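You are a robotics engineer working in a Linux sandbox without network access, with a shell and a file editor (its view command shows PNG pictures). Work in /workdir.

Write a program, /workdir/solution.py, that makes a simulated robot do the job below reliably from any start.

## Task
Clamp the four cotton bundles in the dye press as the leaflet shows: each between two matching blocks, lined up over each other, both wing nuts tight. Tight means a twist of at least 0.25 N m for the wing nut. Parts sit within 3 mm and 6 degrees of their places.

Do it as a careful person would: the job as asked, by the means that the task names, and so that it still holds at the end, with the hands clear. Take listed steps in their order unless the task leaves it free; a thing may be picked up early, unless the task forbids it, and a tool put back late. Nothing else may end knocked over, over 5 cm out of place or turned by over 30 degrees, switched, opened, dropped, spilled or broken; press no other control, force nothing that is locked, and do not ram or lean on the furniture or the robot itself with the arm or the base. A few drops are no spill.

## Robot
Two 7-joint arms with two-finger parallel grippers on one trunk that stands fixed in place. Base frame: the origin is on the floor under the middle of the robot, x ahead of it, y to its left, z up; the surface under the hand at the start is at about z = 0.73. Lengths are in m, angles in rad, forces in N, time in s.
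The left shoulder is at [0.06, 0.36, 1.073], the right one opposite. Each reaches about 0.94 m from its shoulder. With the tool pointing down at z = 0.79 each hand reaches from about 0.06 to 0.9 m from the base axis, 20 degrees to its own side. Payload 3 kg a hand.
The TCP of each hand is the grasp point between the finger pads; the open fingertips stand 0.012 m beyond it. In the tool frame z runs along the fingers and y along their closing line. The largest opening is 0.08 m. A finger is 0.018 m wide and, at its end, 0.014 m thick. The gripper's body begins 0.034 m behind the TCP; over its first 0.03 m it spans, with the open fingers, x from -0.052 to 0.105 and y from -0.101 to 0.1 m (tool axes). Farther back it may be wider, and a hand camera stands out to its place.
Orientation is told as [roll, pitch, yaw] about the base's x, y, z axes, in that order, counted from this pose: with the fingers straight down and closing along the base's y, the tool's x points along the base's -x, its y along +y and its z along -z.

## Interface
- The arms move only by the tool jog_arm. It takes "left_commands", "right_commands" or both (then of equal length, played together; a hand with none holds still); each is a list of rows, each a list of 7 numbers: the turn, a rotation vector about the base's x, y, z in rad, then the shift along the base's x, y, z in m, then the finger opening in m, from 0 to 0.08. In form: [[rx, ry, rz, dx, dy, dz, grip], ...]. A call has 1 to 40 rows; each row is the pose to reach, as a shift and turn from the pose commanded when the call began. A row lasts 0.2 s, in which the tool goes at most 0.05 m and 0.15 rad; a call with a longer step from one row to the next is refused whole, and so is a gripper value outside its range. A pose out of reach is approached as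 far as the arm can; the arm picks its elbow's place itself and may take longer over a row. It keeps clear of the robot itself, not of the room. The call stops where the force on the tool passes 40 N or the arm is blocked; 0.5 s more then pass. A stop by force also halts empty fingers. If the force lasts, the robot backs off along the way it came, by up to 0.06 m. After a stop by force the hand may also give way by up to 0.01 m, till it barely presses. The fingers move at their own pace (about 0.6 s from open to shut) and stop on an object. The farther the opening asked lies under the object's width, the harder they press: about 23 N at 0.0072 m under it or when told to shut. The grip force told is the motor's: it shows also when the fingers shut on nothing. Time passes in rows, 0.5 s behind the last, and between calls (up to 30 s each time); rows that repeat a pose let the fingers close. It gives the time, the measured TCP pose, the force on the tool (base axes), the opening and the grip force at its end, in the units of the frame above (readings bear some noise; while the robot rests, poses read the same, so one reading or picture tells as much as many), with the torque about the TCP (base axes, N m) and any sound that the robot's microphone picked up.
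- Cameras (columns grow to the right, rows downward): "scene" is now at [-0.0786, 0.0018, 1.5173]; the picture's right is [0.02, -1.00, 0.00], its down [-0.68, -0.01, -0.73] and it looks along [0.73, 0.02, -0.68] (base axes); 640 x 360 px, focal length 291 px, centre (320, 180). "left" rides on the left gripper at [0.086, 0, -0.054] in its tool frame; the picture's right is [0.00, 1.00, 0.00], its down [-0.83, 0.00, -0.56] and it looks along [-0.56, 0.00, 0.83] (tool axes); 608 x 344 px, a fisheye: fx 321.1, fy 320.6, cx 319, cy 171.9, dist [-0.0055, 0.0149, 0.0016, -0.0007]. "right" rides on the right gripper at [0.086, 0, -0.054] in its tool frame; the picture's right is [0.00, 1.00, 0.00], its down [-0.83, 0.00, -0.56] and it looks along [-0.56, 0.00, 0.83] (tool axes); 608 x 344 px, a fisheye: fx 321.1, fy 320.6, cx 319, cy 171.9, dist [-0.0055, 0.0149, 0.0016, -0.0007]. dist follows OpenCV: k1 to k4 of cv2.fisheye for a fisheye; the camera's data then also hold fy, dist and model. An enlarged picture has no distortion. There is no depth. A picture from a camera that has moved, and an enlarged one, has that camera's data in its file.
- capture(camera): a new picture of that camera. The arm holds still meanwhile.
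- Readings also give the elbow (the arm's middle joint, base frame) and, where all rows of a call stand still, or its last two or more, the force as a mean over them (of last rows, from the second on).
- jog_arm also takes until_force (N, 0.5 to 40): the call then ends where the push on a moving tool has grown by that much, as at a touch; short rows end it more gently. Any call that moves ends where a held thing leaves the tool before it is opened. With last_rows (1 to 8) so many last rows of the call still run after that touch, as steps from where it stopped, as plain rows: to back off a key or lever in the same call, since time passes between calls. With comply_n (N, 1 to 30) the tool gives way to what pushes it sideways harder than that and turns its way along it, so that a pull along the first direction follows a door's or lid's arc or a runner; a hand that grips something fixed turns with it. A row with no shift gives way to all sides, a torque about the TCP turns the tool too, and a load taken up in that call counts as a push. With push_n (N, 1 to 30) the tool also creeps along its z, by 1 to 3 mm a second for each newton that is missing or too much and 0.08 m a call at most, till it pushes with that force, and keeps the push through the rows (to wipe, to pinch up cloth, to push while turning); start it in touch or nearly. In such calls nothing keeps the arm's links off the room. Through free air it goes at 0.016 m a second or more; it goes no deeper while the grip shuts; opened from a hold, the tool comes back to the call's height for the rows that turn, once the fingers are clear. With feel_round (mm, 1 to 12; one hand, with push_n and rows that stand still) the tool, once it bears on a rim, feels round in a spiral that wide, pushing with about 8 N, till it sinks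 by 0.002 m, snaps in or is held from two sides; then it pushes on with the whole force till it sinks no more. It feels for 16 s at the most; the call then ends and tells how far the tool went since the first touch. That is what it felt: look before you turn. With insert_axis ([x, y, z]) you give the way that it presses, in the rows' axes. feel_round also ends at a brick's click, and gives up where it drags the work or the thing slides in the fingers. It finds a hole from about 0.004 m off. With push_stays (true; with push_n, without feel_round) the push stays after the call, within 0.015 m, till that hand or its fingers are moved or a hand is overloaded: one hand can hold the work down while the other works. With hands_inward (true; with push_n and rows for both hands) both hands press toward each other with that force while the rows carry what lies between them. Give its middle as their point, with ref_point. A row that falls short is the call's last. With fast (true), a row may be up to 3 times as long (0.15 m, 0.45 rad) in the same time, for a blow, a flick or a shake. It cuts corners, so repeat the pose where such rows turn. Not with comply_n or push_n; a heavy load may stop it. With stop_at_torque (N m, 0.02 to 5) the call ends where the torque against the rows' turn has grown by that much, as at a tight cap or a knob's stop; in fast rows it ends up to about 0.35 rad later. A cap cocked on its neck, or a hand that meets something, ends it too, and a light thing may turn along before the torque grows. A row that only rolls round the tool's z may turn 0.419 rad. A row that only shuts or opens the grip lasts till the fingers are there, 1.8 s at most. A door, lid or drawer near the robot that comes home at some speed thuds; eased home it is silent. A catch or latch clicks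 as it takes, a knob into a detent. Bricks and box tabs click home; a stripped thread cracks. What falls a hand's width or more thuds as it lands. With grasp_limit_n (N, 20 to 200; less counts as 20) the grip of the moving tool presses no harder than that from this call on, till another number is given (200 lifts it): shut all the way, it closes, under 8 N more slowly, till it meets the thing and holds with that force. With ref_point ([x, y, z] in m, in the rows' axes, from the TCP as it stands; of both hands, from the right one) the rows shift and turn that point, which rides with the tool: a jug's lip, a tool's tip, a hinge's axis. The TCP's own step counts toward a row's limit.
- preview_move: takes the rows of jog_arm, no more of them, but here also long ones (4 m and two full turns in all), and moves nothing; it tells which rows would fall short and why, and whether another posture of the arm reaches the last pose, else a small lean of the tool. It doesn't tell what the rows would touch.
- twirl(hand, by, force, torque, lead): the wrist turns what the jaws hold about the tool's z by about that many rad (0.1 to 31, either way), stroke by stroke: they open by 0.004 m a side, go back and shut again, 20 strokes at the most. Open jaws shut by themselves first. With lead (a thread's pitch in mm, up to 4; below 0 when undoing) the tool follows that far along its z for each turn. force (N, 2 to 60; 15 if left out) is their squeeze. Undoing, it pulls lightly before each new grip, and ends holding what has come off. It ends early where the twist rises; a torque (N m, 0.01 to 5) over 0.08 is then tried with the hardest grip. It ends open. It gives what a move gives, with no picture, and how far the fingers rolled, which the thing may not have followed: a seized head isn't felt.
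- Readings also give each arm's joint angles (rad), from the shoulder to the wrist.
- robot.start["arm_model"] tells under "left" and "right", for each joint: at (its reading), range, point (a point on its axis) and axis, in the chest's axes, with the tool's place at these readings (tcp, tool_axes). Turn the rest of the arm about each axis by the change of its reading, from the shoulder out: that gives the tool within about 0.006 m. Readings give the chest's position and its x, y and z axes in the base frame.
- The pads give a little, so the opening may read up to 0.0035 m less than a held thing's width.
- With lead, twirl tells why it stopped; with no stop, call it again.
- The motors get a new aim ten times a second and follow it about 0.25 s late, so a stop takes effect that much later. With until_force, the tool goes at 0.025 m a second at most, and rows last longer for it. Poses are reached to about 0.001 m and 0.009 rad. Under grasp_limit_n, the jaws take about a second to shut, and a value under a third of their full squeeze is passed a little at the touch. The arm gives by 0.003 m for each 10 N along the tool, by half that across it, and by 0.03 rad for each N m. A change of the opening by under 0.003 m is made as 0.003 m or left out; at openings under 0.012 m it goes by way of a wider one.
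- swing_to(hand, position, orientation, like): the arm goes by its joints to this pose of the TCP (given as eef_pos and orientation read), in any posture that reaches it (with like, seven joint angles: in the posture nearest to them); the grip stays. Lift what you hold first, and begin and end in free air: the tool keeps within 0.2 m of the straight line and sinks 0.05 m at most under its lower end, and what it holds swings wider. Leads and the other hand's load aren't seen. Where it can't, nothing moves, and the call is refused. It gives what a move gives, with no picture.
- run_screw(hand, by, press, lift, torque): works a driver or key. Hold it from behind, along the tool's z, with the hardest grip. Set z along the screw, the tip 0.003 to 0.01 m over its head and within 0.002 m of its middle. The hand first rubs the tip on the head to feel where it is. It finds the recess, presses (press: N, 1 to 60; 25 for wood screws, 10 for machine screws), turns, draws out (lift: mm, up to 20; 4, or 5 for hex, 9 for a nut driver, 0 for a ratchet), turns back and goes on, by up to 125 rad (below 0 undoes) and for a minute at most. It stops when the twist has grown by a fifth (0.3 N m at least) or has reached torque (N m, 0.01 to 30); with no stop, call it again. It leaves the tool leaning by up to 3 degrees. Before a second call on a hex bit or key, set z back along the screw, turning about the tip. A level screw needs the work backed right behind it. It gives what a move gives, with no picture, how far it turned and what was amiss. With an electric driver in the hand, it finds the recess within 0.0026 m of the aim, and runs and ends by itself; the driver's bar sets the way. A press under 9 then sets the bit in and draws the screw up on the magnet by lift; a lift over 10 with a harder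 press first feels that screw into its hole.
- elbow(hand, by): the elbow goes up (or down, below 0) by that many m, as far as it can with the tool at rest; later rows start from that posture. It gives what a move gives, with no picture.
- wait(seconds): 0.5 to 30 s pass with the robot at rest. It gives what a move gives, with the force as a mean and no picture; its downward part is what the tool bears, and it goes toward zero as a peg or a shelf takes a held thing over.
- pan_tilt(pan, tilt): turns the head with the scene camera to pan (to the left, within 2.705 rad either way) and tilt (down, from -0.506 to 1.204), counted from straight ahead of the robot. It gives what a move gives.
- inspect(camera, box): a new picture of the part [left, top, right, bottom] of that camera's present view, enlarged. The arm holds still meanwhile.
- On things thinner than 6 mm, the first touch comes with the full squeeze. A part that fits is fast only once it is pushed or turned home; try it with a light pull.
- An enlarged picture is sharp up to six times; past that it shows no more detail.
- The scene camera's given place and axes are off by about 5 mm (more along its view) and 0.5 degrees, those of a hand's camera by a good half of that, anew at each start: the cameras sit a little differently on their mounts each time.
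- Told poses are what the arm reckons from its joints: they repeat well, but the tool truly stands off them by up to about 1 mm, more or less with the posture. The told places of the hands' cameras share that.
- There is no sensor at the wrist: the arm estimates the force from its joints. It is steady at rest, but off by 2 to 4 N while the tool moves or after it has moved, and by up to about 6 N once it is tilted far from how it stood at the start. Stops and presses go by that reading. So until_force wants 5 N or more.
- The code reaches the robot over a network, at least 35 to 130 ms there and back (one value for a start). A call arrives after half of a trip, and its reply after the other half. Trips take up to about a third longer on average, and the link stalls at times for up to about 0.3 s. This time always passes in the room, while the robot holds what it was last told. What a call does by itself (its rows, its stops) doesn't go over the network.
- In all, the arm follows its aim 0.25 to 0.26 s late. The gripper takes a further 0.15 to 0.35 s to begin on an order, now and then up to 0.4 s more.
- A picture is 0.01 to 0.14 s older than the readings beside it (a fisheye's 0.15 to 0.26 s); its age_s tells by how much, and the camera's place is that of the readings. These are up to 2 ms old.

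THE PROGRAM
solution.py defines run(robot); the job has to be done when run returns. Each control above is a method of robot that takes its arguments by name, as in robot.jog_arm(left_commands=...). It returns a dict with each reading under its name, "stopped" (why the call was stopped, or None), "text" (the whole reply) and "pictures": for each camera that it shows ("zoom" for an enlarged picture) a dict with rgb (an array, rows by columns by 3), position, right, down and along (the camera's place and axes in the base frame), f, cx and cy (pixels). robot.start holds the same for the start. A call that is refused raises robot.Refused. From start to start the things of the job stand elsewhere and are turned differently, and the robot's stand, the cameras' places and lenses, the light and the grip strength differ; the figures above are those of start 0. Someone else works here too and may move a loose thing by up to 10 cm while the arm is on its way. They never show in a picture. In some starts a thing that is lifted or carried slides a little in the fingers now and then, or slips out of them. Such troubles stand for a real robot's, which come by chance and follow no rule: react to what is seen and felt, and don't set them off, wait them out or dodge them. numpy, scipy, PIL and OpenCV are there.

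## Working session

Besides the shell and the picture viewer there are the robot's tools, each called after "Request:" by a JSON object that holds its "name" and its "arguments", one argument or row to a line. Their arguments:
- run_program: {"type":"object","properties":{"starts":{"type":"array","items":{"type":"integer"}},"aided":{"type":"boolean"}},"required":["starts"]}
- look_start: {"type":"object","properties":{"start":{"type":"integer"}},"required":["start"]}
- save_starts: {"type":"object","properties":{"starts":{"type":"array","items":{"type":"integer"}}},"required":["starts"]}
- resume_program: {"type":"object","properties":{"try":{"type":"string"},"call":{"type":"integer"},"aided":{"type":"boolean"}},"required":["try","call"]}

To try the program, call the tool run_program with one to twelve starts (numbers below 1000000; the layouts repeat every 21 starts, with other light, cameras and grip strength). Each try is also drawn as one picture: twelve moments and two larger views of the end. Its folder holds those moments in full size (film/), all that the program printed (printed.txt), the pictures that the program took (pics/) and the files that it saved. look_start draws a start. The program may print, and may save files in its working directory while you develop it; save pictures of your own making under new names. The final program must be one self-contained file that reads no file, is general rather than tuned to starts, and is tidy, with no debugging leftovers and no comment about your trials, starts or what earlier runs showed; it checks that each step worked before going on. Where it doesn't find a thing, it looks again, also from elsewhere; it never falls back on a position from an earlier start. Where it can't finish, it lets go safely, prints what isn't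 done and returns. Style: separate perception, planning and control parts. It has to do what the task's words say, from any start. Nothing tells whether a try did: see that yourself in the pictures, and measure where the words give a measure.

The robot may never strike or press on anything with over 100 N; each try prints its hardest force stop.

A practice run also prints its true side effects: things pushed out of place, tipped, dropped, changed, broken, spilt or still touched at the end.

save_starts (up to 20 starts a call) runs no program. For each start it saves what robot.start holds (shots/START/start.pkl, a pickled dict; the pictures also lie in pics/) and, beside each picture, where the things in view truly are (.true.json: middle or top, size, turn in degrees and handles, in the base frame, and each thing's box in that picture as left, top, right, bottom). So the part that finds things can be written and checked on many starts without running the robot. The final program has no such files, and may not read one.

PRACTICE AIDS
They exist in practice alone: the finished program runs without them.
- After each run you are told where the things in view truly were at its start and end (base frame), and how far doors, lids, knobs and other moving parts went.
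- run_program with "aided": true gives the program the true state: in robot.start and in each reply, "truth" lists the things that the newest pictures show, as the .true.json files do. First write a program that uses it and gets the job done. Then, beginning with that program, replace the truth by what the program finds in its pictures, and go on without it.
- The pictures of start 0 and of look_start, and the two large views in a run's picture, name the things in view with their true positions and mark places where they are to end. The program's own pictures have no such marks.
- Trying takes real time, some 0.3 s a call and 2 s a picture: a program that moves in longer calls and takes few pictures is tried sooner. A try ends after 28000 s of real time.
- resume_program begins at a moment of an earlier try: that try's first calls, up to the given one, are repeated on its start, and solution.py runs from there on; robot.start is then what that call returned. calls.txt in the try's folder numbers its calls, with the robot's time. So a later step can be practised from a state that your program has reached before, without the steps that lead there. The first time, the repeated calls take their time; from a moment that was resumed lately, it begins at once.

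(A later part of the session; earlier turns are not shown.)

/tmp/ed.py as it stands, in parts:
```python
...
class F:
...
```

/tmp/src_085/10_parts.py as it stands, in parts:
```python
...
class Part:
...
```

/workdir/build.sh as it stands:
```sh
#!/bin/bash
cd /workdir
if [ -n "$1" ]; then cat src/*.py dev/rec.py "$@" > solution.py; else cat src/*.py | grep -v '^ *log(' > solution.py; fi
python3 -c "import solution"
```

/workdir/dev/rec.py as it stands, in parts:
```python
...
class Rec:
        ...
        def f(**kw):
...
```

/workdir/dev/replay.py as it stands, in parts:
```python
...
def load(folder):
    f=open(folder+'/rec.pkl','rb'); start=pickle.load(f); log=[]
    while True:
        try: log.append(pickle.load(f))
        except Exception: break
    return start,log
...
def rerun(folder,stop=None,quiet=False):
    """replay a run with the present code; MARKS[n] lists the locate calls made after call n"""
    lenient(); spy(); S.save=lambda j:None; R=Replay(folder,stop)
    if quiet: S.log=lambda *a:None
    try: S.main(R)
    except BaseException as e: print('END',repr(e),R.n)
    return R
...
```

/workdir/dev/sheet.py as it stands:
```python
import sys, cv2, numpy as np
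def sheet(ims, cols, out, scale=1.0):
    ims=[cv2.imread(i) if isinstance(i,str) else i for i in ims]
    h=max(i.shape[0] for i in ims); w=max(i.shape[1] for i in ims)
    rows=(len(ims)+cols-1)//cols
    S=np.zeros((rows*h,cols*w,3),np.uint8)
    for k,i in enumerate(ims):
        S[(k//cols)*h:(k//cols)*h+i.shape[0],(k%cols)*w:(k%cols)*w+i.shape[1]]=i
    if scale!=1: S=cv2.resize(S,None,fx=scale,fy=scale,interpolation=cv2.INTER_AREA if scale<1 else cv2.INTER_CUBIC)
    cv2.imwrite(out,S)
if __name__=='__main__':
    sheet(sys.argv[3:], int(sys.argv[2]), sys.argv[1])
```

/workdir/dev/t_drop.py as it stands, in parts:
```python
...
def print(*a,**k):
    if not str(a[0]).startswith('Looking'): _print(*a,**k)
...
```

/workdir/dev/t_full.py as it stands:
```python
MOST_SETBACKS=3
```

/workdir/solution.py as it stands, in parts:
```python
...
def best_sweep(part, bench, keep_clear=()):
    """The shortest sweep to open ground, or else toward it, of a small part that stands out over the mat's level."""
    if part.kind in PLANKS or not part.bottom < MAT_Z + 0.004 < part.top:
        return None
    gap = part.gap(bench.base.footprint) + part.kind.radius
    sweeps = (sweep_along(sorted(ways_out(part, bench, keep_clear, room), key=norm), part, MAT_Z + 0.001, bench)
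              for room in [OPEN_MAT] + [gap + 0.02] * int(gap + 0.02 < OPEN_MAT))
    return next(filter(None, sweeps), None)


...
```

```bash
cd /workdir && cat dev/drop_sim.py; (time python3 dev/seek_test.py 'runs/085*' start2023 085_start2027 085_start2034 084_start2020 084_start2021 084_start2031) 2>&1 | cut -c1-220
```

```text
"""where near the press can a dropped part not be fetched?"""
import sys; sys.path.insert(0,'dev')
from plan_sim import *
from multiprocessing import Pool
def case(a):
    stage,seed=a; rng=np.random.default_rng(seed)
    press=pose((0.72,rng.uniform(-0.05,0.05),MAT_Z),-np.pi/2); mat=pose(press[:3,3]+[-0.035,0,0])
    b=Bench(mat,press,list(STEPS[:stage]),[]); k=STEPS[stage].kind
    while True:
        p=Part(k,press@pose((rng.uniform(-.21,.21),rng.uniform(-.125,.125),0),rng.uniform(-3.14,3.14))@(NUT.lying if k is NUT and rng.random()<0.6 else EYE))
        if p.gap(b.base.footprint)>0.0005 and past_mat(mat,p.middle)<-0.02: break
    b.loose.append(p); p0=inv(press)@p.pose; o=''
    for n in range(6):
        a=next_action(b)
        if a is None:
            far=not holds(p,replace(b,loose=[],press=pose((-1,0,MAT_Z))).surroundings(),HANDS,k.grips)
            return stage,False,p0,o+('F' if far else '')
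        if isinstance(a,Walk):
            for s in a.strides: b.press=s.poses(b.press)[-1]
            o+='W'
        elif isinstance(a,Sweep): a.part.pose=pose((a.path[-1]-a.path[0])[:3,3])@a.part.pose; o+='S'
        elif a.step: return stage,True,p0,o
        else: a.part.pose=settled(a.put.pose,b.mat); o+='m'
    return stage,False,p0,o
if __name__=='__main__':
    stages=eval(sys.argv[1]); N=int(sys.argv[2]); t=time.time()
    R=Pool(2).map(case,[(s,i+1000*s) for s in stages for i in range(N)],1); ims=[]
    for s in stages:
        r=[x for x in R if x[0]==s]; print(s,STEPS[s].kind.name,'stuck %d/%d'%(sum(not x[1] for x in r),len(r)),'far',sum('F' in x[3] for x in r),[('%d,%d'%tuple(x[2][:2,3]*1000),x[3]) for x in r if not x[1] and 'F' not in x[3]],'sweeps',sum('S' in x[3] for x in r),'walks',sum('W' in x[3] for x in r))
        im=np.full((280,440,3),255,np.uint8); cv2.rectangle(im,(90,95),(350,185),(0,0,0)); cv2.putText(im,'%d %s'%(s,STEPS[s].kind.name),(120,145),0,0.6,(0,0,0))
        for _,ok,p,o in r: cv2.circle(im,(int(220+p[0,3]*1000),int(140-p[1,3]*1000)),4,((255,0,0) if 'W' in o else (0,200,255) if 'S' in o else (0,170,0)) if ok else (0,0,255),-1)
        ims.append(im)
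    sheet(ims,3,'/tmp/s.png',0.7); print('%d s'%(time.time()-t))
2020@223 3 1:r washer 0.00/0 ez4.0 t0 | 1:r wing nu 0.00/0 ez-1.5 t91 | 1:r wing nu 0.00/0 ez1.9 t0 | 1:r washer 0.00/0 ez2.6 t48 | 5:s cotton  0.91/346 e2 t0* MISSING [] 32s
2021@479 10 1:r washer 0.00/0 ez4.0 t0 | 1:r washer 0.00/0 ez4.0 t0 | 1:r wing nu 0.00/0 ez8.7 t85 | 1:r wing nu 0.00/0 ez9.7 t99 | 5:s cotton  0.91/379 e1 t0* MISSING [] 24s
2023@391 5 1:r washer 0.00/0 ez4.0 t0 | 1:r washer 0.00/0 ez4.0 t0 | 1:r wing nu 0.00/0 ez10.9 t0 | 1:r wing nu 0.00/0 ez6.1 t98 | 1:r hexagon 0.00/0 e3 t12 MISSING [] 17s
2031@320 9 1:r washer 0.00/0 ez4.0 t0 | 1:r washer 0.00/0 ez4.0 t0 | 1:r wing nu 0.00/0 ez10.9 t0 | 1:r wing nu 0.00/0 ez8.4 t86 | 5:s cotton  0.90/385 e1 t20* MISSING [] 22s
2023@403 5 1:r washer 0.00/0 ez4.0 t0 | 1:r washer 0.00/0 ez4.0 t0 | 1:r wing nu 0.00/0 ez10.9 t0 | 1:r hexagon 0.00/0 e2 t2 | 1:r wing nu 0.00/0 ez6.0 t99 MISSING [] 15s
2027@184 2 1:r washer 0.00/0 ez4.0 t0 | 1:r washer 0.00/0 ez4.0 t0 | 1:r wing nu 0.00/0 ez7.1 t93 | 1:r wing nu 0.00/0 ez12.1 t95 | 5:s cotton  0.88/386 e1 t0* MISSING [] 13s
2027@304 4 1:r washer 0.00/0 ez4.0 t0 | 1:r washer 0.00/0 ez4.0 t0 | 1:r wing nu 0.00/0 ez7.2 t93 | 1:r wing nu 0.00/0 ez10.4 t95 MISSING ['triangle block'] 61s

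real	3m8.016s
user	3m2.444s
sys	0m2.033s
```

```bash
cd /workdir; timeout 280 python3 dev/drop_sim.py '[17]' 24; sed -i 's/\[gap + 0.02\] \* int(gap + 0.02 < OPEN_MAT)/[]/' solution.py; timeout 280 python3 dev/drop_sim.py '[17]' 24; ./build.sh dev/t_full.py
```

```text
17 wing nut stuck 8/24 far 5 [('-1,110', ''), ('2,115', ''), ('-46,61', '')] sweeps 3 walks 5
53 s
17 wing nut stuck 8/24 far 5 [('-1,110', ''), ('2,115', ''), ('-46,61', '')] sweeps 3 walks 5
48 s
```

```bash
cd /workdir && cp /tmp/src_085/30_planning.py src/30_planning.py && PYTHONPATH=dev python3 - <<'E'
from ed import F
with F('30') as f:
    f('''        for end, pull, swing in product((-1, 1), np.arange(0.01, 0.075, 0.01), np.arange(-0.8, 0.9, 0.2))))''',
      '''        for end, pull, swing in product((-1, 1), 0.01 * np.arange(8), 0.2 * np.arange(-4, 5)) if pull or swing))''')
with F('20') as f:
    f('''    return [Part(kind, best[kind].pose) for kind in sorted(best, key=lambda kind: -best[kind].evidence * kind.shape.step)]
''','''    ranked = sorted(best, key=lambda kind: -best[kind].evidence * kind.shape.step)
    return [Part(kind, best[kind].pose) for kind in ranked]
''')
E
./build.sh dev/t_full.py; cat dev/real_sim.py | head -40; ls dev/*.py | tr '\n' ' '; (time timeout 500 python3 dev/real_sim.py) 2>&1 | tail -30 | cut -c1-160
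```

```text
"""planner on the real initial benches of dev runs"""
import sys,glob,gzip,pickle,re; sys.path.insert(0,'dev')
from plan_sim import *
from multiprocessing import Pool
KK={k.name:k for k in KINDS}
def bench_of(folder):
    f=min(glob.glob(folder+'/state_*.pkl'),key=lambda p:int(re.findall(r'(\d+)\.pkl',p)[0]))
    d=pickle.load(gzip.open(f,'rb'))
    return Bench(d['mat'],d['press'],[STEPS[i] for i in d['stack']],[Part(KK[n],T) for n,T in d['loose']])
def one(folder):
    if folder=='220':
        b=bench_of('runs/075_start178'); tri=[p for p in b.loose if p.kind.name.startswith('tri')]
        print([p.middle for p in tri])
        for t in (0,1):
            b=bench_of('runs/075_start178'); tri=[p for p in b.loose if p.kind.name.startswith('tri')]
            tri[t].pose=pose((0.804,0.064,MAT_Z),np.radians(-116))@pose((0,-0.0039,0)); simulate(220,b=b)
        return
    simulate(int(folder.split('start')[1])%21,b=bench_of(folder))
if __name__=='__main__':
    Pool(2).map(one,[f for a in sys.argv[1:] for f in (sorted(glob.glob(a)) or [a])],1)
dev/base0.py dev/bias.py dev/calib_test.py dev/callof.py dev/calls.py dev/core0.py dev/curve.py dev/drop_sim.py dev/ed.py dev/ends.py dev/errstat.py dev/final_fit.py dev/final_v1.py dev/final_v2.py dev/final_v3.py dev/first_test.py dev/fk.py dev/grab_views.py dev/judge.py dev/lastscene.py dev/lights.py dev/measure.py dev/measure2.py dev/mover_sim.py dev/moves.py dev/pics.py dev/plan_sim.py dev/real_sim.py dev/rec.py dev/replay.py dev/resid.py dev/seek_test.py dev/sheet.py dev/side.py dev/slipstat.py dev/stats.py dev/stray_test.py dev/t_drop.py dev/t_fresh.py dev/t_fric.py dev/t_full.py dev/t_level.py dev/t_obs.py dev/t_probe.py dev/t_push.py dev/t_right.py dev/t_short.py dev/t_stack.py dev/t_survey.py dev/t_sweep.py dev/t_thread.py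 dev/t_topple.py dev/t_walk.py dev/t_watch.py dev/t_x.py dev/tops_test.py dev/tq.py dev/trace.py dev/ty.py dev/v_survey.py 
real	0m0.577s
user	0m0.684s
sys	0m0.076s
```

```bash
cd /workdir && cat > dev/survey_test.py <<'E'
"""replay the opening of recorded runs with the present code; compare the bench with the recorded one"""
import sys,glob,gzip; sys.path.insert(0,'/workdir/dev')
from replay import *
from multiprocessing import Pool
def one(f):
    n=min(int(p.split('_')[-1][:-4]) for p in glob.glob(f+'/state_*')); d=pickle.load(gzip.open(f'{f}/state_{n}.pkl','rb'))
    import io,contextlib
    with contextlib.redirect_stdout(io.StringIO()) as o: rerun(f,n,True)
    b=S.job.bench
    e=[min([np.linalg.norm((p.pose-T)[:3,3]) for p in b.loose if p.kind.name==k] or [1]) for k,T in d['loose']]
    print(f[5:],'missing',[k.name for k in b.missing],'worst %.1f mm'%(1000*max(e)),o.getvalue()[-40:].strip().split('\n')[-1],flush=True)
if __name__=='__main__': Pool(2,maxtasksperchild=1).map(one,sorted(sum(map(glob.glob,sys.argv[1:]),[])),1)
E
(time timeout 280 python3 dev/survey_test.py 'runs/085*' 'runs/084_start202[014]' 'runs/084_start2031' 'runs/081*') 2>&1 | cut -c1-120
```

```text
081_start162 missing [] worst 0.0 mm END End('end of log') 37
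081_start163 missing ['triangle block', 'hexagon block', 'cotton bundle', 'middle board', 'round block', 'square block',
081_start161 missing [] worst 0.1 mm END End('end of log') 37
081_start164 missing [] worst 0.1 mm END End('end of log') 35
081_start165 missing [] worst 0.2 mm END End('end of log') 38
081_start166 missing [] worst 0.0 mm END End('end of log') 34
081_start168 missing ['triangle block', 'hexagon block', 'cotton bundle', 'middle board', 'round block', 'square block',
081_start167 missing [] worst 0.0 mm END End('end of log') 36
081_start170 missing [] worst 0.0 mm END End('end of log') 35
081_start174 missing [] worst 0.0 mm END End('end of log') 34
081_start177 missing [] worst 0.0 mm END End('end of log') 37
081_start199 missing [] worst 0.1 mm END End('end of log') 34
084_start2021 missing ['triangle block', 'hexagon block', 'cotton bundle', 'middle board', 'round block', 'square block'
084_start2020 missing [] worst 0.0 mm END End('end of log') 35
084_start2031 missing [] worst 0.0 mm END End('end of log') 38
084_start2024 missing [] worst 0.0 mm END End('end of log') 34
085_start2016 missing [] worst 0.0 mm END End('end of log') 34
085_start2017 missing [] worst 0.0 mm END End('end of log') 35
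085_start2019 missing [] worst 0.0 mm END End('end of log') 35
085_start2023 missing [] worst 0.0 mm END End('end of log') 34
085_start2027 missing [] worst 0.0 mm END End('end of log') 35
085_start2028 missing [] worst 0.0 mm END End('end of log') 36
085_start2029 missing [] worst 0.0 mm END End('end of log') 37
085_start2030 missing [] worst 0.1 mm END End('end of log') 35
085_start2032 missing [] worst 0.0 mm END End('end of log') 36
085_start2034 missing [] worst 0.3 mm END End('end of log') 36
085_start2033 missing [] worst 0.0 mm END End('end of log') 35
085_start2035 missing [] worst 0.0 mm END End('end of log') 34

real	3m34.973s
user	6m42.085s
sys	0m6.669s
```

```bash
cd /workdir && (time timeout 500 python3 dev/real_sim.py 'runs/075*' 'runs/081*') 2>&1 | tail -30 | cut -c1-110
```

```text
0 [0.794 0.055] 177 n 23 t 6/26 (l:was) (r:was) (r:win) (r:win) WALK(0.720,-0.015,-90) L L R R L L L L L R R L
3 [ 0.776 -0.035] -90 n 24 t 7/26 (r:was) (r:was) (r:win) (r:win) WALK(0.710,-0.030,-90) L L R R (l:tri) L L L
2 [0.864 0.024] -89 n 32 t 8/53 (r:was) (r:win) (l:win*) (l:was) WALK(0.730,0.000,-90) L L R R L L (l:squ) (l:
4 [ 0.83  -0.041] -89 n 29 t 8/41 (l:was) (r:win) (r:win*) (l:rou) WALK(0.710,-0.030,-89) L L R R L L (l:squ) 
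6 [ 0.872 -0.006] -90 n 32 t 7/52 (r:was) (l:was) (r:win) (l:win*) WALK(0.710,-0.030,-89) L (l:tri*) L R R L L
8 [ 0.717 -0.037] -89 n 20 t 0/3 L L R R L L L R L R R L L R L R (r:win*) L (r:win*) R
7 [ 0.778 -0.003] -88 n 25 t 5/19 (r:was) (l:tri) (l:win) (l:win*) WALK(0.730,0.000,-89) L L R R (l:tri) L L L
11 [0.731 0.016] -90 n 21 t 1/4 (l:win*) L L R R L L L L L R R L L R L R (l:win*) L (r:win*) R
9 [0.79  0.025] 173 n 23 t 6/22 (r:was) (r:win) (r:win*) WALK(0.710,-0.030,-90) L L R R L L L L L R R L L R L 
12 [ 0.732 -0.064] -90 n 24 t 4/19 (l:tri) (r:win) (l:win*) (l:win) WALK(0.710,-0.030,-90) R L R R R L L L L R
10 [ 0.791 -0.106] 83 n 26 t 6/19 (l:tri) (r:win) WALK(0.740,-0.030,90) R L R R (l:tri) R L DRAG-mid39 L R L R
13 [ 0.827 -0.013] -89 n 28 t 7/33 (l:was) (r:win) (r:win*) WALK(0.700,-0.045,-90) L L R R L L (l:squ) (l:rou)
15 [ 0.627 -0.039] -90 n 20 t 0/3 (l:win*) R L R L R L L R L R R L L R L L R (r:win*) L
14 [0.813 0.017] -89 n 27 t 7/30 (l:was) (r:win*) (l:win*) WALK(0.730,0.003,-89) L L R R L L (l:squ) DRAG-mid5
16 [ 0.777 -0.024] -91 n 25 t 5/23 (r:was) (l:tri) (l:rou) (l:tri) (l:win) WALK(0.730,0.000,-89) L L R R L L L
17 [0.774 0.015] -90 n 23 t 4/14 (r:was) (l:win*) WALK(0.730,0.000,-90) L L R R L L L L L R R L L R L R (l:win
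18 [ 0.77  -0.042] -90 n 24 t 4/20 (r:rou) (l:tri) (r:win) (r:win*) WALK(0.720,-0.016,-89) L L R R L L L R L R
19 [0.761 0.054] -90 n 23 t 3/14 (r:cot) (r:win) (l:win*) WALK(0.730,0.000,-90) L L R R L L L L L R R L L R L 
0 [0.794 0.055] 177 n 23 t 5/25 (r:was) (l:was) (r:win) (l:win) WALK(0.730,-0.000,-90) L L R R L L L L L R R L
20 [ 0.817 -0.076] -90 n 28 t 7/37 (l:rou) (r:win) (r:win) (l:was) WALK(0.700,-0.030,-90) L L R R L L (l:squ) 
2 [0.864 0.025] -89 n 32 t 8/52 (r:was) (r:win) (l:win*) (l:was) WALK(0.730,-0.000,-90) L L R R L L (l:squ) (l
6 [ 0.871 -0.006] -90 n 32 t 7/52 (r:was) (l:was) (r:win) (l:win*) WALK(0.710,-0.030,-90) L (l:tri*) L R R L L
9 [0.791 0.024] 173 n 23 t 6/21 (l:was) (r:win) (r:win*) WALK(0.710,-0.030,-90) L L R R L L L L L R R L L R L 
10 [ 0.791 -0.106] 83 n 25 t 6/18 (l:tri) (r:win) WALK(0.740,-0.030,90) R L R R R L DRAG-mid39 L R L R R (l:ro

real	5m17.899s
user	10m12.104s
sys	0m5.644s
```

```bash
cd /workdir && python3 dev/survey_test.py runs/081_start163 runs/081_start168 runs/084_start2021 | sed 's/missing.*worst/worst/'; head -3 runs/081_start163/log.txt runs/081_start168/log.txt runs/084_start2021/log.txt | cut -c1-100; ./build.sh && awk 'length>120' solution.py; python3 -m pyflakes solution.py 2>/dev/null; grep -n "log(" solution.py | grep -v np.log; wc -l solution.py; cp solution.py dev/final_v4.py; rm -rf /tmp/src_v4; cp -r src /tmp/src_v4
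```

```text
081_start168 worst 1000.0 mm ('diverged at 9: inspect vs jog_arm') 8
081_start163 worst 1000.0 mm ('diverged at 9: inspect vs jog_arm') 8
084_start2021 worst 1000.0 mm ('diverged at 9: inspect vs jog_arm') 8
==> runs/081_start163/log.txt <==
8 missing ['press base']
12 right press base 0.87/516 [778.7 -26.1 739.0] [-0.0 -0.0 -91.8]
31 calibration [100.0 98.9 97.9 97.6 94.6 95.3 96.9 100.0]

==> runs/081_start168/log.txt <==
8 missing ['press base']
12 right press base 0.75/532 [794.6 54.1 739.0] [-0.0 -0.0 177.0]
31 calibration [96.4 97.8 96.8 96.3 97.6 96.1 100.0 98.0]

==> runs/084_start2021/log.txt <==
8 missing ['press base']
12 right press base 0.89/522 [674.9 -42.0 739.0] [-0.0 -0.0 -89.8]
31 calibration [100.0 98.9 96.3 96.4 97.9 96.6 98.0 98.0]
2670 solution.py
```

Request:
{"name": "run_program", "arguments": {
  "starts": [3003,3005,3007,3009,3012,3013,3015,3016,3017,3019,3021,3023]
}}

```text
start 3003: the program ran to its end; ended at 1350 s after 785 calls; force stops 0; side effects: none; picture: runs/086_start3003/film.png
truly, at the start (base frame, m): press base middle [0.794, 0.054, 0.817], turned 177.0 degrees; middle board middle [0.841, 0.314, 0.745], turned -91.0 degrees; clamp bar middle [0.829, -0.286, 0.746], turned -91.0 degrees; triangle block middle [0.654, 0.267, 0.746], turned -91.0 degrees; triangle block middle [0.742, 0.185, 0.746], turned -121.0 degrees; cotton bundle middle [0.635, -0.222, 0.748], turned -97.0 degrees; hexagon block middle [0.744, 0.421, 0.746], turned -66.0 degrees; hexagon block middle [0.652, 0.345, 0.746], turned -96.0 degrees; cotton bundle middle [0.633, -0.321, 0.748], turned -93.0 degrees; round block middle [0.74, 0.265, 0.746], turned -41.0 degrees; round block middle [0.649, 0.189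, 0.746], turned -71.0 degrees; cotton bundle middle [0.73, -0.223, 0.748], turned -89.0 degrees; square block middle [0.654, 0.423, 0.746], turned -16.0 degrees; square block middle [0.742, 0.343, 0.746], turned -46.0 degrees; cotton bundle middle [0.728, -0.323, 0.748], turned -85.0 degrees; thick washer middle [0.702, -0.024, 0.743], turned 9.0 degrees
truly, at the end (base frame, m): press base middle [0.729, -0.017, 0.817], turned -87.0 degrees; middle board middle [0.73, -0.016, 0.813], turned -87.0 degrees; clamp bar middle [0.73, -0.016, 0.868], turned -87.0 degrees; triangle block middle [0.732, 0.026, 0.767], turned -86.0 degrees; triangle block middle [0.726, 0.029, 0.8], turned 33.0 degrees; cotton bundle middle [0.732, -0.058, 0.784], turned -87.0 degrees; hexagon block middle [0.732, -0.058, 0.8], turned -86.0 degrees; hexagon block middle [0.731, -0.058, 0.767], turned -87.0 degrees; cotton bundle middle [0.733, -0.058, 0.838], turned -87.0 degrees; round block middle [0.728, 0.025, 0.855], turned -38.0 degrees; round block middle [0.728, 0.026, 0.822], turned -68.0 degrees; cotton bundle middle [0.727, 0.025, 0.784], turned -87.0 degrees; square block middle [0.732, -0.058, 0.854], turned 3.0 degrees; square block middle [0.732, -0.058, 0.821], turned -87.0 degrees; cotton bundle middle [0.728, 0.025, 0.838], turned -87.0 degrees; thick washer middle [0.736, -0.125, 0.878], turned 12.0 degrees
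Looking again: stopped in row 4 (left hand): the held thing left the tool; the commanded pose is now the measured one
Looking again: stopped in row 11 (right hand): the held thing left the tool; the commanded pose is now the measured one
Looking again: stopped in row 9 (right hand): the held thing left the tool; the commanded pose is now the measured one
Done: the bundles are clamped and both wing nuts are tight.

start 3005: the program ran to its end; ended at 1613 s after 973 calls; force stops 0; side effects: none; picture: runs/086_start3005/film.png
truly, at the start (base frame, m): press base middle [0.864, 0.024, 0.817], turned -90.0 degrees; middle board middle [0.923, 0.324, 0.745], turned -90.0 degrees; clamp bar middle [0.924, -0.276, 0.746], turned -90.0 degrees; triangle block middle [0.737, 0.273, 0.746], turned -90.0 degrees; triangle block middle [0.827, 0.193, 0.746], turned -120.0 degrees; cotton bundle middle [0.729, -0.216, 0.748], turned -96.0 degrees; hexagon block middle [0.823, 0.429, 0.746], turned -65.0 degrees; hexagon block middle [0.733, 0.351, 0.746], turned -95.0 degrees; cotton bundle middle [0.729, -0.316, 0.748], turned -92.0 degrees; round block middle [0.823, 0.273, 0.746], turned -40.0 degrees; round block middle [0.733, 0.195, 0.746], turned -70.0 degrees; cotton bundle middle [0.824, -0.216, 0.748], turned -88.0 degrees; square block middle [0.733, 0.429, 0.746], turned -15.0 degrees; square block middle [0.823, 0.351, 0.746], turned -45.0 degrees; cotton bundle middle [0.824, -0.316, 0.748], turned -84.0 degrees; thick washer middle [0.677, 0.165, 0.743], turned 100.0 degrees
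truly, at the end (base frame, m): press base middle [0.732, -0.003, 0.817], turned -91.0 degrees; middle board middle [0.732, -0.003, 0.813], turned -90.0 degrees; clamp bar middle [0.733, -0.002, 0.868], turned -91.0 degrees; triangle block middle [0.737, 0.039, 0.767], turned -91.0 degrees; triangle block middle [0.737, 0.039, 0.8], turned -90.0 degrees; cotton bundle middle [0.733, 0.04, 0.784], turned -91.0 degrees; hexagon block middle [0.731, -0.043, 0.8], turned -91.0 degrees; hexagon block middle [0.731, -0.044, 0.767], turned -90.0 degrees; cotton bundle middle [0.731, -0.044, 0.784], turned -91.0 degrees; round block middle [0.732, 0.039, 0.855], turned -55.0 degrees; round block middle [0.732, 0.04, 0.822], turned -55.0 degrees; cotton bundle middle [0.731, -0.045, 0.838], turned -91.0 degrees; square block middle [0.731, -0.044, 0.822], turned -1.0 degrees; square block middle [0.731, -0.044, 0.854], turned -1.0 degrees; cotton bundle middle [0.732, 0.04, 0.838], turned -91.0 degrees; thick washer middle [0.733, 0.105, 0.879], turned 100.0 degrees
Looking again: the washer isn't where it was expected
Looking again: the arm fell short of its aim
Looking again: stopped in row 3 (left hand): the held thing left the tool; the commanded pose is now the measured one
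Looking again: stopped in row 4 (left hand): the held thing left the tool; the commanded pose is now the measured one
Looking again: stopped in row 4 (left hand): the held thing left the tool; the commanded pose is now the measured one
Done: the bundles are clamped and both wing nuts are tight.

start 3007: the program ran to its end; ended at 1255 s after 774 calls; force stops 0; side effects: none; picture: runs/086_start3007/film.png
truly, at the start (base frame, m): press base middle [0.83, -0.04, 0.817], turned -90.0 degrees; middle board middle [0.888, 0.26, 0.745], turned -90.0 degrees; clamp bar middle [0.891, -0.34, 0.746], turned -90.0 degrees; triangle block middle [0.702, 0.208, 0.746], turned -90.0 degrees; triangle block middle [0.792, 0.129, 0.746], turned -120.0 degrees; cotton bundle middle [0.696, -0.281, 0.748], turned -96.0 degrees; hexagon block middle [0.788, 0.365, 0.746], turned -65.0 degrees; hexagon block middle [0.698, 0.286, 0.746], turned -95.0 degrees; cotton bundle middle [0.696, -0.381, 0.748], turned -92.0 degrees; round block middle [0.789, 0.209, 0.746], turned -40.0 degrees; round block middle [0.699, 0.13, 0.746], turned -70.0 degrees; cotton bundle middle [0.791, -0.28, 0.748], turned -88.0 degrees; square block middle [0.698, 0.364, 0.746], turned -15.0 degrees; square block middle [0.788, 0.287, 0.746], turned -45.0 degrees; cotton bundle middle [0.791, -0.38, 0.748], turned -84.0 degrees; thick washer middle [0.698, 0.01, 0.743], turned 71.0 degrees
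truly, at the end (base frame, m): press base middle [0.715, -0.029, 0.817], turned -88.0 degrees; middle board middle [0.715, -0.028, 0.813], turned -88.0 degrees; clamp bar middle [0.715, -0.029, 0.868], turned -88.0 degrees; triangle block middle [0.717, 0.013, 0.767], turned -87.0 degrees; triangle block middle [0.712, 0.01, 0.8], turned 152.0 degrees; cotton bundle middle [0.717, -0.071, 0.784], turned -88.0 degrees; hexagon block middle [0.717, -0.07, 0.8], turned -88.0 degrees; hexagon block middle [0.716, -0.07, 0.767], turned -88.0 degrees; cotton bundle middle [0.714, 0.013, 0.838], turned -88.0 degrees; round block middle [0.714, 0.014, 0.822], turned -38.0 degrees; round block middle [0.713, 0.013, 0.855], turned -68.0 degrees; cotton bundle middle [0.713, 0.013, 0.784], turned -88.0 degrees; square block middle [0.717, -0.07, 0.854], turned 2.0 degrees; square block middle [0.716, -0.07, 0.822], turned 2.0 degrees; cotton bundle middle [0.717, -0.071, 0.838], turned -88.0 degrees; thick washer middle [0.711, 0.079, 0.88], turned 71.0 degrees
Done: the bundles are clamped and both wing nuts are tight.

start 3009: the program ran to its end; ended at 1402 s after 867 calls; force stops 0; side effects: none; picture: runs/086_start3009/film.png
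truly, at the start (base frame, m): press base middle [0.872, -0.006, 0.817], turned -90.0 degrees; middle board middle [0.934, 0.294, 0.745], turned -90.0 degrees; clamp bar middle [0.93, -0.306, 0.746], turned -90.0 degrees; triangle block middle [0.747, 0.244, 0.746], turned -90.0 degrees; triangle block middle [0.836, 0.164, 0.746], turned -120.0 degrees; cotton bundle middle [0.735, -0.245, 0.748], turned -96.0 degrees; hexagon block middle [0.834, 0.4, 0.746], turned -65.0 degrees; hexagon block middle [0.744, 0.322, 0.746], turned -95.0 degrees; cotton bundle middle [0.734, -0.345, 0.748], turned -92.0 degrees; round block middle [0.833, 0.244, 0.746], turned -40.0 degrees; round block middle [0.743, 0.166, 0.746], turned -70.0 degrees; cotton bundle middle [0.83, -0.245, 0.748], turned -88.0 degrees; square block middle [0.744, 0.4, 0.746], turned -15.0 degrees; square block middle [0.834, 0.322, 0.746], turned -45.0 degrees; cotton bundle middle [0.829, -0.345, 0.748], turned -84.0 degrees; thick washer middle [0.781, -0.061, 0.743], turned -144.0 degrees
truly, at the end (base frame, m): press base middle [0.716, -0.032, 0.817], turned -94.0 degrees; middle board middle [0.717, -0.032, 0.813], turned -94.0 degrees; clamp bar middle [0.717, -0.032, 0.868], turned -93.0 degrees; triangle block middle [0.724, 0.01, 0.767], turned -93.0 degrees; triangle block middle [0.724, 0.01, 0.8], turned -93.0 degrees; cotton bundle middle [0.719, 0.011, 0.784], turned -93.0 degrees; hexagon block middle [0.714, -0.072, 0.8], turned -94.0 degrees; hexagon block middle [0.714, -0.073, 0.767], turned -94.0 degrees; cotton bundle middle [0.715, -0.074, 0.784], turned -94.0 degrees; round block middle [0.72, 0.011, 0.855], turned -39.0 degrees; round block middle [0.72, 0.011,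 0.822], turned -59.0 degrees; cotton bundle middle [0.714, -0.074, 0.838], turned -93.0 degrees; square block middle [0.715, -0.073, 0.821], turned -3.0 degrees; square block middle [0.714, -0.073, 0.854], turned -93.0 degrees; cotton bundle middle [0.719, 0.01, 0.838], turned -93.0 degrees; thick washer middle [0.71, -0.139, 0.879], turned -148.0 degrees
Looking again: stopped in row 4 (left hand): the held thing left the tool; the commanded pose is now the measured one
Done: the bundles are clamped and both wing nuts are tight.

start 3012: the program ran to its end; ended at 1196 s after 746 calls; force stops 0; side effects: none; picture: runs/086_start3012/film.png
truly, at the start (base frame, m): press base middle [0.79, 0.024, 0.817], turned 174.0 degrees; middle board middle [0.827, 0.294, 0.745], turned -89.0 degrees; clamp bar middle [0.838, -0.306, 0.746], turned -89.0 degrees; triangle block middle [0.642, 0.24, 0.746], turned -89.0 degrees; triangle block middle [0.733, 0.162, 0.746], turned -119.0 degrees; cotton bundle middle [0.642, -0.249, 0.748], turned -95.0 degrees; hexagon block middle [0.725, 0.397, 0.746], turned -64.0 degrees; hexagon block middle [0.637, 0.318, 0.746], turned -94.0 degrees; cotton bundle middle [0.644, -0.349, 0.748], turned -91.0 degrees; round block middle [0.728, 0.241, 0.746], turned -39.0 degrees; round block middle [0.64, 0.162, 0.746], turned -69.0 degrees; cotton bundle middle [0.737, -0.248, 0.748], turned -87.0 degrees; square block middle [0.635, 0.396, 0.746], turned -14.0 degrees; square block middle [0.727, 0.319, 0.746], turned -44.0 degrees; cotton bundle middle [0.739, -0.347, 0.748], turned -83.0 degrees; thick washer middle [0.69, -0.084, 0.743], turned -38.0 degrees
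truly, at the end (base frame, m): press base middle [0.717, -0.028, 0.817], turned -86.0 degrees; middle board middle [0.718, -0.028, 0.813], turned -86.0 degrees; clamp bar middle [0.719, -0.029, 0.868], turned -86.0 degrees; triangle block middle [0.719, 0.014, 0.767], turned -87.0 degrees; triangle block middle [0.713, 0.017, 0.8], turned 33.0 degrees; cotton bundle middle [0.722, -0.07, 0.784], turned -86.0 degrees; hexagon block middle [0.721, -0.07, 0.8], turned -86.0 degrees; hexagon block middle [0.721, -0.07, 0.767], turned -86.0 degrees; cotton bundle middle [0.721, -0.071, 0.838], turned -86.0 degrees; round block middle [0.715, 0.013, 0.855], turned -35.0 degrees; round block middle [0.716, 0.014, 0.822], turned -65.0 degrees; cotton bundle middle [0.715, 0.014, 0.784], turned -86.0 degrees; square block middle [0.72, -0.07, 0.854], turned 3.0 degrees; square block middle [0.722, -0.07, 0.821], turned -86.0 degrees; cotton bundle middle [0.714, 0.015, 0.838], turned -86.0 degrees; thick washer middle [0.711, 0.08, 0.88], turned -33.0 degrees
Looking again: the cotton bundle isn't where it was expected
Done: the bundles are clamped and both wing nuts are tight.

start 3013: the program ran to its end; ended at 1181 s after 733 calls; force stops 0; side effects: none; picture: runs/086_start3013/film.png
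truly, at the start (base frame, m): press base middle [0.791, -0.106, 0.817], turned 84.0 degrees; middle board middle [0.844, 0.217, 0.745], turned -90.0 degrees; clamp bar middle [0.922, -0.439, 0.746], turned 87.0 degrees; triangle block middle [0.658, 0.166, 0.746], turned -90.0 degrees; triangle block middle [0.748, 0.086, 0.746], turned -120.0 degrees; cotton bundle middle [0.65, -0.323, 0.748], turned -96.0 degrees; hexagon block middle [0.744, 0.322, 0.746], turned -65.0 degrees; hexagon block middle [0.654, 0.244, 0.746], turned -95.0 degrees; cotton bundle middle [0.651, -0.423, 0.748], turned -92.0 degrees; round block middle [0.744, 0.166, 0.746], turned -40.0 degrees; round block middle [0.655, 0.088, 0.746], turned -70.0 degrees; cotton bundle middle [0.745, -0.323, 0.748], turned -88.0 degrees; square block middle [0.654, 0.322, 0.746], turned -15.0 degrees; square block middle [0.744, 0.244, 0.746], turned -45.0 degrees; cotton bundle middle [0.746, -0.423, 0.748], turned -84.0 degrees; thick washer middle [0.589, 0.038, 0.743], turned 81.0 degrees
truly, at the end (base frame, m): press base middle [0.744, -0.028, 0.817], turned 93.0 degrees; middle board middle [0.745, -0.027, 0.813], turned 93.0 degrees; clamp bar middle [0.744, -0.029, 0.868], turned 93.0 degrees; triangle block middle [0.748, -0.072, 0.8], turned -148.0 degrees; triangle block middle [0.748, -0.073, 0.767], turned -147.0 degrees; cotton bundle middle [0.743, 0.014, 0.784], turned -87.0 degrees; hexagon block middle [0.743, 0.014, 0.8], turned -27.0 degrees; hexagon block middle [0.743, 0.014, 0.767], turned -87.0 degrees; cotton bundle middle [0.743, 0.015, 0.838], turned -88.0 degrees; round block middle [0.747, -0.069, 0.855], turned -37.0 degrees; round block middle [0.747, -0.068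, 0.822], turned -37.0 degrees; cotton bundle middle [0.747, -0.07, 0.784], turned -88.0 degrees; square block middle [0.743, 0.015, 0.822], turned 2.0 degrees; square block middle [0.743, 0.014, 0.854], turned 3.0 degrees; cotton bundle middle [0.747, -0.07, 0.838], turned -87.0 degrees; thick washer middle [0.739, 0.079, 0.879], turned 86.0 degrees
Done: the bundles are clamped and both wing nuts are tight.

start 3015: the program ran to its end; ended at 1188 s after 729 calls; force stops 0; side effects: none; picture: runs/086_start3015/film.png
truly, at the start (base frame, m): press base middle [0.732, -0.064, 0.817], turned -91.0 degrees; middle board middle [0.797, 0.235, 0.745], turned -91.0 degrees; clamp bar middle [0.787, -0.365, 0.746], turned -91.0 degrees; triangle block middle [0.61, 0.187, 0.746], turned -91.0 degrees; triangle block middle [0.698, 0.105, 0.746], turned -121.0 degrees; cotton bundle middle [0.593, -0.302, 0.748], turned -97.0 degrees; hexagon block middle [0.699, 0.341, 0.746], turned -66.0 degrees; hexagon block middle [0.608, 0.265, 0.746], turned -96.0 degrees; cotton bundle middle [0.591, -0.402, 0.748], turned -93.0 degrees; round block middle [0.696, 0.185, 0.746], turned -41.0 degrees; round block middle [0.605, 0.109, 0.746], turned -71.0 degrees; cotton bundle middle [0.688, -0.304, 0.748], turned -89.0 degrees; square block middle [0.609, 0.343, 0.746], turned -16.0 degrees; square block middle [0.698, 0.263, 0.746], turned -46.0 degrees; cotton bundle middle [0.686, -0.404, 0.748], turned -85.0 degrees; thick washer middle [0.545, -0.19, 0.743], turned 62.0 degrees
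truly, at the end (base frame, m): press base middle [0.709, -0.029, 0.817], turned -93.0 degrees; middle board middle [0.71, -0.029, 0.813], turned -93.0 degrees; clamp bar middle [0.71, -0.029, 0.868], turned -93.0 degrees; triangle block middle [0.716, 0.012, 0.8], turned -93.0 degrees; triangle block middle [0.715, 0.012, 0.767], turned -93.0 degrees; cotton bundle middle [0.707, -0.072, 0.784], turned -93.0 degrees; hexagon block middle [0.707, -0.071, 0.8], turned -92.0 degrees; hexagon block middle [0.708, -0.071, 0.767], turned -92.0 degrees; cotton bundle middle [0.711, 0.013, 0.838], turned -92.0 degrees; round block middle [0.711, 0.013, 0.855], turned -43.0 degrees; round block middle [0.711, 0.013, 0.822], turned -73.0 degrees; cotton bundle middle [0.711, 0.013, 0.784], turned -93.0 degrees; square block middle [0.708, -0.071, 0.822], turned -3.0 degrees; square block middle [0.707, -0.071, 0.854], turned -3.0 degrees; cotton bundle middle [0.708, -0.072, 0.838], turned -93.0 degrees; thick washer middle [0.704, -0.137, 0.879], turned 58.0 degrees
Done: the bundles are clamped and both wing nuts are tight.

start 3016: the program ran to its end; ended at 1349 s after 811 calls; force stops 0; side effects: none; picture: runs/086_start3016/film.png
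truly, at the start (base frame, m): press base middle [0.828, -0.014, 0.817], turned -89.0 degrees; middle board middle [0.883, 0.287, 0.745], turned -89.0 degrees; clamp bar middle [0.893, -0.313, 0.746], turned -89.0 degrees; triangle block middle [0.698, 0.233, 0.746], turned -89.0 degrees; triangle block middle [0.788, 0.154, 0.746], turned -119.0 degrees; cotton bundle middle [0.697, -0.256, 0.748], turned -95.0 degrees; hexagon block middle [0.781, 0.39, 0.746], turned -64.0 degrees; hexagon block middle [0.692, 0.311, 0.746], turned -94.0 degrees; cotton bundle middle [0.699, -0.356, 0.748], turned -91.0 degrees; round block middle [0.784, 0.234, 0.746], turned -39.0 degrees; round block middle [0.695, 0.155, 0.746], turned -69.0 degrees; cotton bundle middle [0.792, -0.255, 0.748], turned -87.0 degrees; square block middle [0.691, 0.389, 0.746], turned -14.0 degrees; square block middle [0.782, 0.312, 0.746], turned -44.0 degrees; cotton bundle middle [0.794, -0.355, 0.748], turned -83.0 degrees; thick washer middle [0.71, 0.039, 0.743], turned -32.0 degrees
truly, at the end (base frame, m): press base middle [0.705, -0.046, 0.817], turned -93.0 degrees; middle board middle [0.706, -0.046, 0.813], turned -93.0 degrees; clamp bar middle [0.706, -0.047, 0.868], turned -93.0 degrees; triangle block middle [0.711, -0.005, 0.767], turned -93.0 degrees; triangle block middle [0.711, -0.003, 0.8], turned -93.0 degrees; cotton bundle middle [0.708, -0.005, 0.784], turned -93.0 degrees; hexagon block middle [0.703, -0.087, 0.8], turned -92.0 degrees; hexagon block middle [0.704, -0.088, 0.767], turned -92.0 degrees; cotton bundle middle [0.707, -0.004, 0.838], turned -93.0 degrees; round block middle [0.707, -0.004, 0.855], turned -42.0 degrees; round block middle [0.709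, -0.003, 0.822], turned -57.0 degrees; cotton bundle middle [0.703, -0.088, 0.784], turned -93.0 degrees; square block middle [0.704, -0.087, 0.854], turned -2.0 degrees; square block middle [0.705, -0.087, 0.821], turned -3.0 degrees; cotton bundle middle [0.704, -0.087, 0.838], turned -93.0 degrees; thick washer middle [0.711, 0.062, 0.88], turned -34.0 degrees
Looking again: the cotton bundle isn't between the fingers
Done: the bundles are clamped and both wing nuts are tight.

start 3017: the program ran to its end; ended at 1258 s after 780 calls; force stops 0; side effects: none; picture: runs/086_start3017/film.png
truly, at the start (base frame, m): press base middle [0.813, 0.016, 0.817], turned -90.0 degrees; middle board middle [0.873, 0.316, 0.745], turned -90.0 degrees; clamp bar middle [0.873, -0.284, 0.746], turned -90.0 degrees; triangle block middle [0.687, 0.265, 0.746], turned -90.0 degrees; triangle block middle [0.776, 0.185, 0.746], turned -120.0 degrees; cotton bundle middle [0.678, -0.224, 0.748], turned -96.0 degrees; hexagon block middle [0.773, 0.421, 0.746], turned -65.0 degrees; hexagon block middle [0.683, 0.343, 0.746], turned -95.0 degrees; cotton bundle middle [0.678, -0.324, 0.748], turned -92.0 degrees; round block middle [0.773, 0.265, 0.746], turned -40.0 degrees; round block middle [0.683, 0.187, 0.746], turned -70.0 degrees; cotton bundle middle [0.773, -0.224, 0.748], turned -88.0 degrees; square block middle [0.683, 0.421, 0.746], turned -15.0 degrees; square block middle [0.773, 0.343, 0.746], turned -45.0 degrees; cotton bundle middle [0.773, -0.324, 0.748], turned -84.0 degrees; thick washer middle [0.729, 0.125, 0.743], turned 158.0 degrees
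truly, at the end (base frame, m): press base middle [0.733, 0.004, 0.817], turned -92.0 degrees; middle board middle [0.734, 0.004, 0.813], turned -92.0 degrees; clamp bar middle [0.734, 0.005, 0.868], turned -92.0 degrees; triangle block middle [0.74, 0.046, 0.767], turned -93.0 degrees; triangle block middle [0.735, 0.05, 0.8], turned 27.0 degrees; cotton bundle middle [0.732, -0.038, 0.784], turned -92.0 degrees; hexagon block middle [0.732, -0.038, 0.8], turned -92.0 degrees; hexagon block middle [0.732, -0.038, 0.767], turned -92.0 degrees; cotton bundle middle [0.736, 0.046, 0.838], turned -92.0 degrees; round block middle [0.735, 0.045, 0.822], turned -38.0 degrees; round block middle [0.736, 0.046, 0.855], turned -87.0 degrees; cotton bundle middle [0.735, 0.046, 0.784], turned -92.0 degrees; square block middle [0.732, -0.038, 0.854], turned -2.0 degrees; square block middle [0.732, -0.039, 0.822], turned -2.0 degrees; cotton bundle middle [0.732, -0.039, 0.838], turned -92.0 degrees; thick washer middle [0.738, 0.112, 0.879], turned 157.0 degrees
Done: the bundles are clamped and both wing nuts are tight.

start 3019: the program ran to its end; ended at 1141 s after 731 calls; force stops 0; side effects: none; picture: runs/086_start3019/film.png
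truly, at the start (base frame, m): press base middle [0.777, -0.024, 0.817], turned -91.0 degrees; middle board middle [0.844, 0.275, 0.745], turned -91.0 degrees; clamp bar middle [0.829, -0.325, 0.746], turned -91.0 degrees; triangle block middle [0.657, 0.228, 0.746], turned -91.0 degrees; triangle block middle [0.744, 0.146, 0.746], turned -121.0 degrees; cotton bundle middle [0.636, -0.26, 0.748], turned -97.0 degrees; hexagon block middle [0.747, 0.382, 0.746], turned -66.0 degrees; hexagon block middle [0.655, 0.306, 0.746], turned -96.0 degrees; cotton bundle middle [0.633, -0.36, 0.748], turned -93.0 degrees; round block middle [0.743, 0.226, 0.746], turned -41.0 degrees; round block middle [0.651, 0.151, 0.746], turned -71.0 degrees; cotton bundle middle [0.73, -0.263, 0.748], turned -89.0 degrees; square block middle [0.657, 0.384, 0.746], turned -16.0 degrees; square block middle [0.745, 0.304, 0.746], turned -46.0 degrees; cotton bundle middle [0.728, -0.363, 0.748], turned -85.0 degrees; thick washer middle [0.698, -0.077, 0.743], turned -88.0 degrees
truly, at the end (base frame, m): press base middle [0.734, 0.001, 0.817], turned -89.0 degrees; middle board middle [0.735, 0.001, 0.813], turned -89.0 degrees; clamp bar middle [0.735, 0.001, 0.868], turned -89.0 degrees; triangle block middle [0.738, 0.043, 0.767], turned -90.0 degrees; triangle block middle [0.739, 0.042, 0.8], turned -89.0 degrees; cotton bundle middle [0.736, -0.041, 0.784], turned -89.0 degrees; hexagon block middle [0.735, -0.041, 0.8], turned -89.0 degrees; hexagon block middle [0.735, -0.041, 0.767], turned -88.0 degrees; cotton bundle middle [0.735, -0.043, 0.838], turned -89.0 degrees; round block middle [0.734, 0.043, 0.855], turned -40.0 degrees; round block middle [0.735, 0.042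, 0.822], turned -70.0 degrees; cotton bundle middle [0.735, 0.043, 0.784], turned -89.0 degrees; square block middle [0.735, -0.041, 0.822], turned 0.0 degrees; square block middle [0.735, -0.041, 0.854], turned -89.0 degrees; cotton bundle middle [0.734, 0.043, 0.838], turned -90.0 degrees; thick washer middle [0.734, 0.109, 0.879], turned -87.0 degrees
Looking again: the triangle block isn't where it was expected
Done: the bundles are clamped and both wing nuts are tight.

start 3021: the program ran to its end; ended at 1154 s after 728 calls; force stops 0; side effects: none; picture: runs/086_start3021/film.png
truly, at the start (base frame, m): press base middle [0.77, -0.041, 0.817], turned -90.0 degrees; middle board middle [0.832, 0.259, 0.745], turned -90.0 degrees; clamp bar middle [0.828, -0.341, 0.746], turned -90.0 degrees; triangle block middle [0.646, 0.209, 0.746], turned -90.0 degrees; triangle block middle [0.735, 0.128, 0.746], turned -120.0 degrees; cotton bundle middle [0.634, -0.28, 0.748], turned -96.0 degrees; hexagon block middle [0.733, 0.364, 0.746], turned -65.0 degrees; hexagon block middle [0.642, 0.287, 0.746], turned -95.0 degrees; cotton bundle middle [0.633, -0.38, 0.748], turned -92.0 degrees; round block middle [0.732, 0.208, 0.746], turned -40.0 degrees; round block middle [0.641, 0.131, 0.746], turned -70.0 degrees; cotton bundle middle [0.729, -0.281, 0.748], turned -88.0 degrees; square block middle [0.643, 0.365, 0.746], turned -15.0 degrees; square block middle [0.732, 0.286, 0.746], turned -45.0 degrees; cotton bundle middle [0.728, -0.381, 0.748], turned -84.0 degrees; thick washer middle [0.583, -0.111, 0.743], turned -90.0 degrees
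truly, at the end (base frame, m): press base middle [0.732, 0.001, 0.817], turned -91.0 degrees; middle board middle [0.732, 0.001, 0.813], turned -91.0 degrees; clamp bar middle [0.733, 0.002, 0.869], turned -91.0 degrees; triangle block middle [0.738, 0.042, 0.767], turned -91.0 degrees; triangle block middle [0.733, 0.046, 0.8], turned 29.0 degrees; cotton bundle middle [0.732, -0.042, 0.784], turned -91.0 degrees; hexagon block middle [0.733, -0.04, 0.8], turned -91.0 degrees; hexagon block middle [0.732, -0.041, 0.767], turned -91.0 degrees; cotton bundle middle [0.732, -0.042, 0.838], turned -91.0 degrees; round block middle [0.734, 0.043, 0.855], turned -41.0 degrees; round block middle [0.733, 0.043, 0.822], turned -71.0 degrees; cotton bundle middle [0.734, 0.043, 0.784], turned -91.0 degrees; square block middle [0.732, -0.041, 0.822], turned -1.0 degrees; square block middle [0.732, -0.041, 0.855], turned -1.0 degrees; cotton bundle middle [0.733, 0.043, 0.838], turned -91.0 degrees; thick washer middle [0.731, -0.107, 0.88], turned -82.0 degrees
Looking again: stopped in row 4 (right hand): the held thing left the tool; the commanded pose is now the measured one
Done: the bundles are clamped and both wing nuts are tight.

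start 3023: the program ran to its end; ended at 1209 s after 759 calls; force stops 0; side effects: none; picture: runs/086_start3023/film.png
truly, at the start (base frame, m): press base middle [0.817, -0.076, 0.817], turned -90.0 degrees; middle board middle [0.877, 0.224, 0.745], turned -90.0 degrees; clamp bar middle [0.876, -0.376, 0.746], turned -90.0 degrees; triangle block middle [0.691, 0.173, 0.746], turned -90.0 degrees; triangle block middle [0.78, 0.093, 0.746], turned -120.0 degrees; cotton bundle middle [0.682, -0.316, 0.748], turned -96.0 degrees; hexagon block middle [0.777, 0.329, 0.746], turned -65.0 degrees; hexagon block middle [0.687, 0.251, 0.746], turned -95.0 degrees; cotton bundle middle [0.681, -0.416, 0.748], turned -92.0 degrees; round block middle [0.777, 0.173, 0.746], turned -40.0 degrees; round block middle [0.687, 0.095, 0.746], turned -70.0 degrees; cotton bundle middle [0.777, -0.316, 0.748], turned -88.0 degrees; square block middle [0.687, 0.329, 0.746], turned -15.0 degrees; square block middle [0.777, 0.251, 0.746], turned -45.0 degrees; cotton bundle middle [0.776, -0.416, 0.748], turned -84.0 degrees; thick washer middle [0.61, 0.036, 0.743], turned 74.0 degrees
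truly, at the end (base frame, m): press base middle [0.704, -0.045, 0.817], turned -89.0 degrees; middle board middle [0.704, -0.045, 0.813], turned -88.0 degrees; clamp bar middle [0.705, -0.046, 0.868], turned -89.0 degrees; triangle block middle [0.708, -0.004, 0.8], turned -89.0 degrees; triangle block middle [0.702, -0.007, 0.767], turned 152.0 degrees; cotton bundle middle [0.706, -0.088, 0.784], turned -89.0 degrees; hexagon block middle [0.705, -0.087, 0.767], turned -88.0 degrees; hexagon block middle [0.705, -0.087, 0.8], turned -88.0 degrees; cotton bundle middle [0.703, -0.003, 0.838], turned -88.0 degrees; round block middle [0.703, -0.002, 0.822], turned -38.0 degrees; round block middle [0.703, -0.004, 0.855], turned -68.0 degrees; cotton bundle middle [0.704, -0.004, 0.784], turned -89.0 degrees; square block middle [0.705, -0.087, 0.854], turned 2.0 degrees; square block middle [0.705, -0.086, 0.822], turned -88.0 degrees; cotton bundle middle [0.705, -0.087, 0.838], turned -88.0 degrees; thick washer middle [0.702, 0.062, 0.88], turned 65.0 degrees
Looking again: the triangle block isn't where it was expected
Done: the bundles are clamped and both wing nuts are tight.
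```

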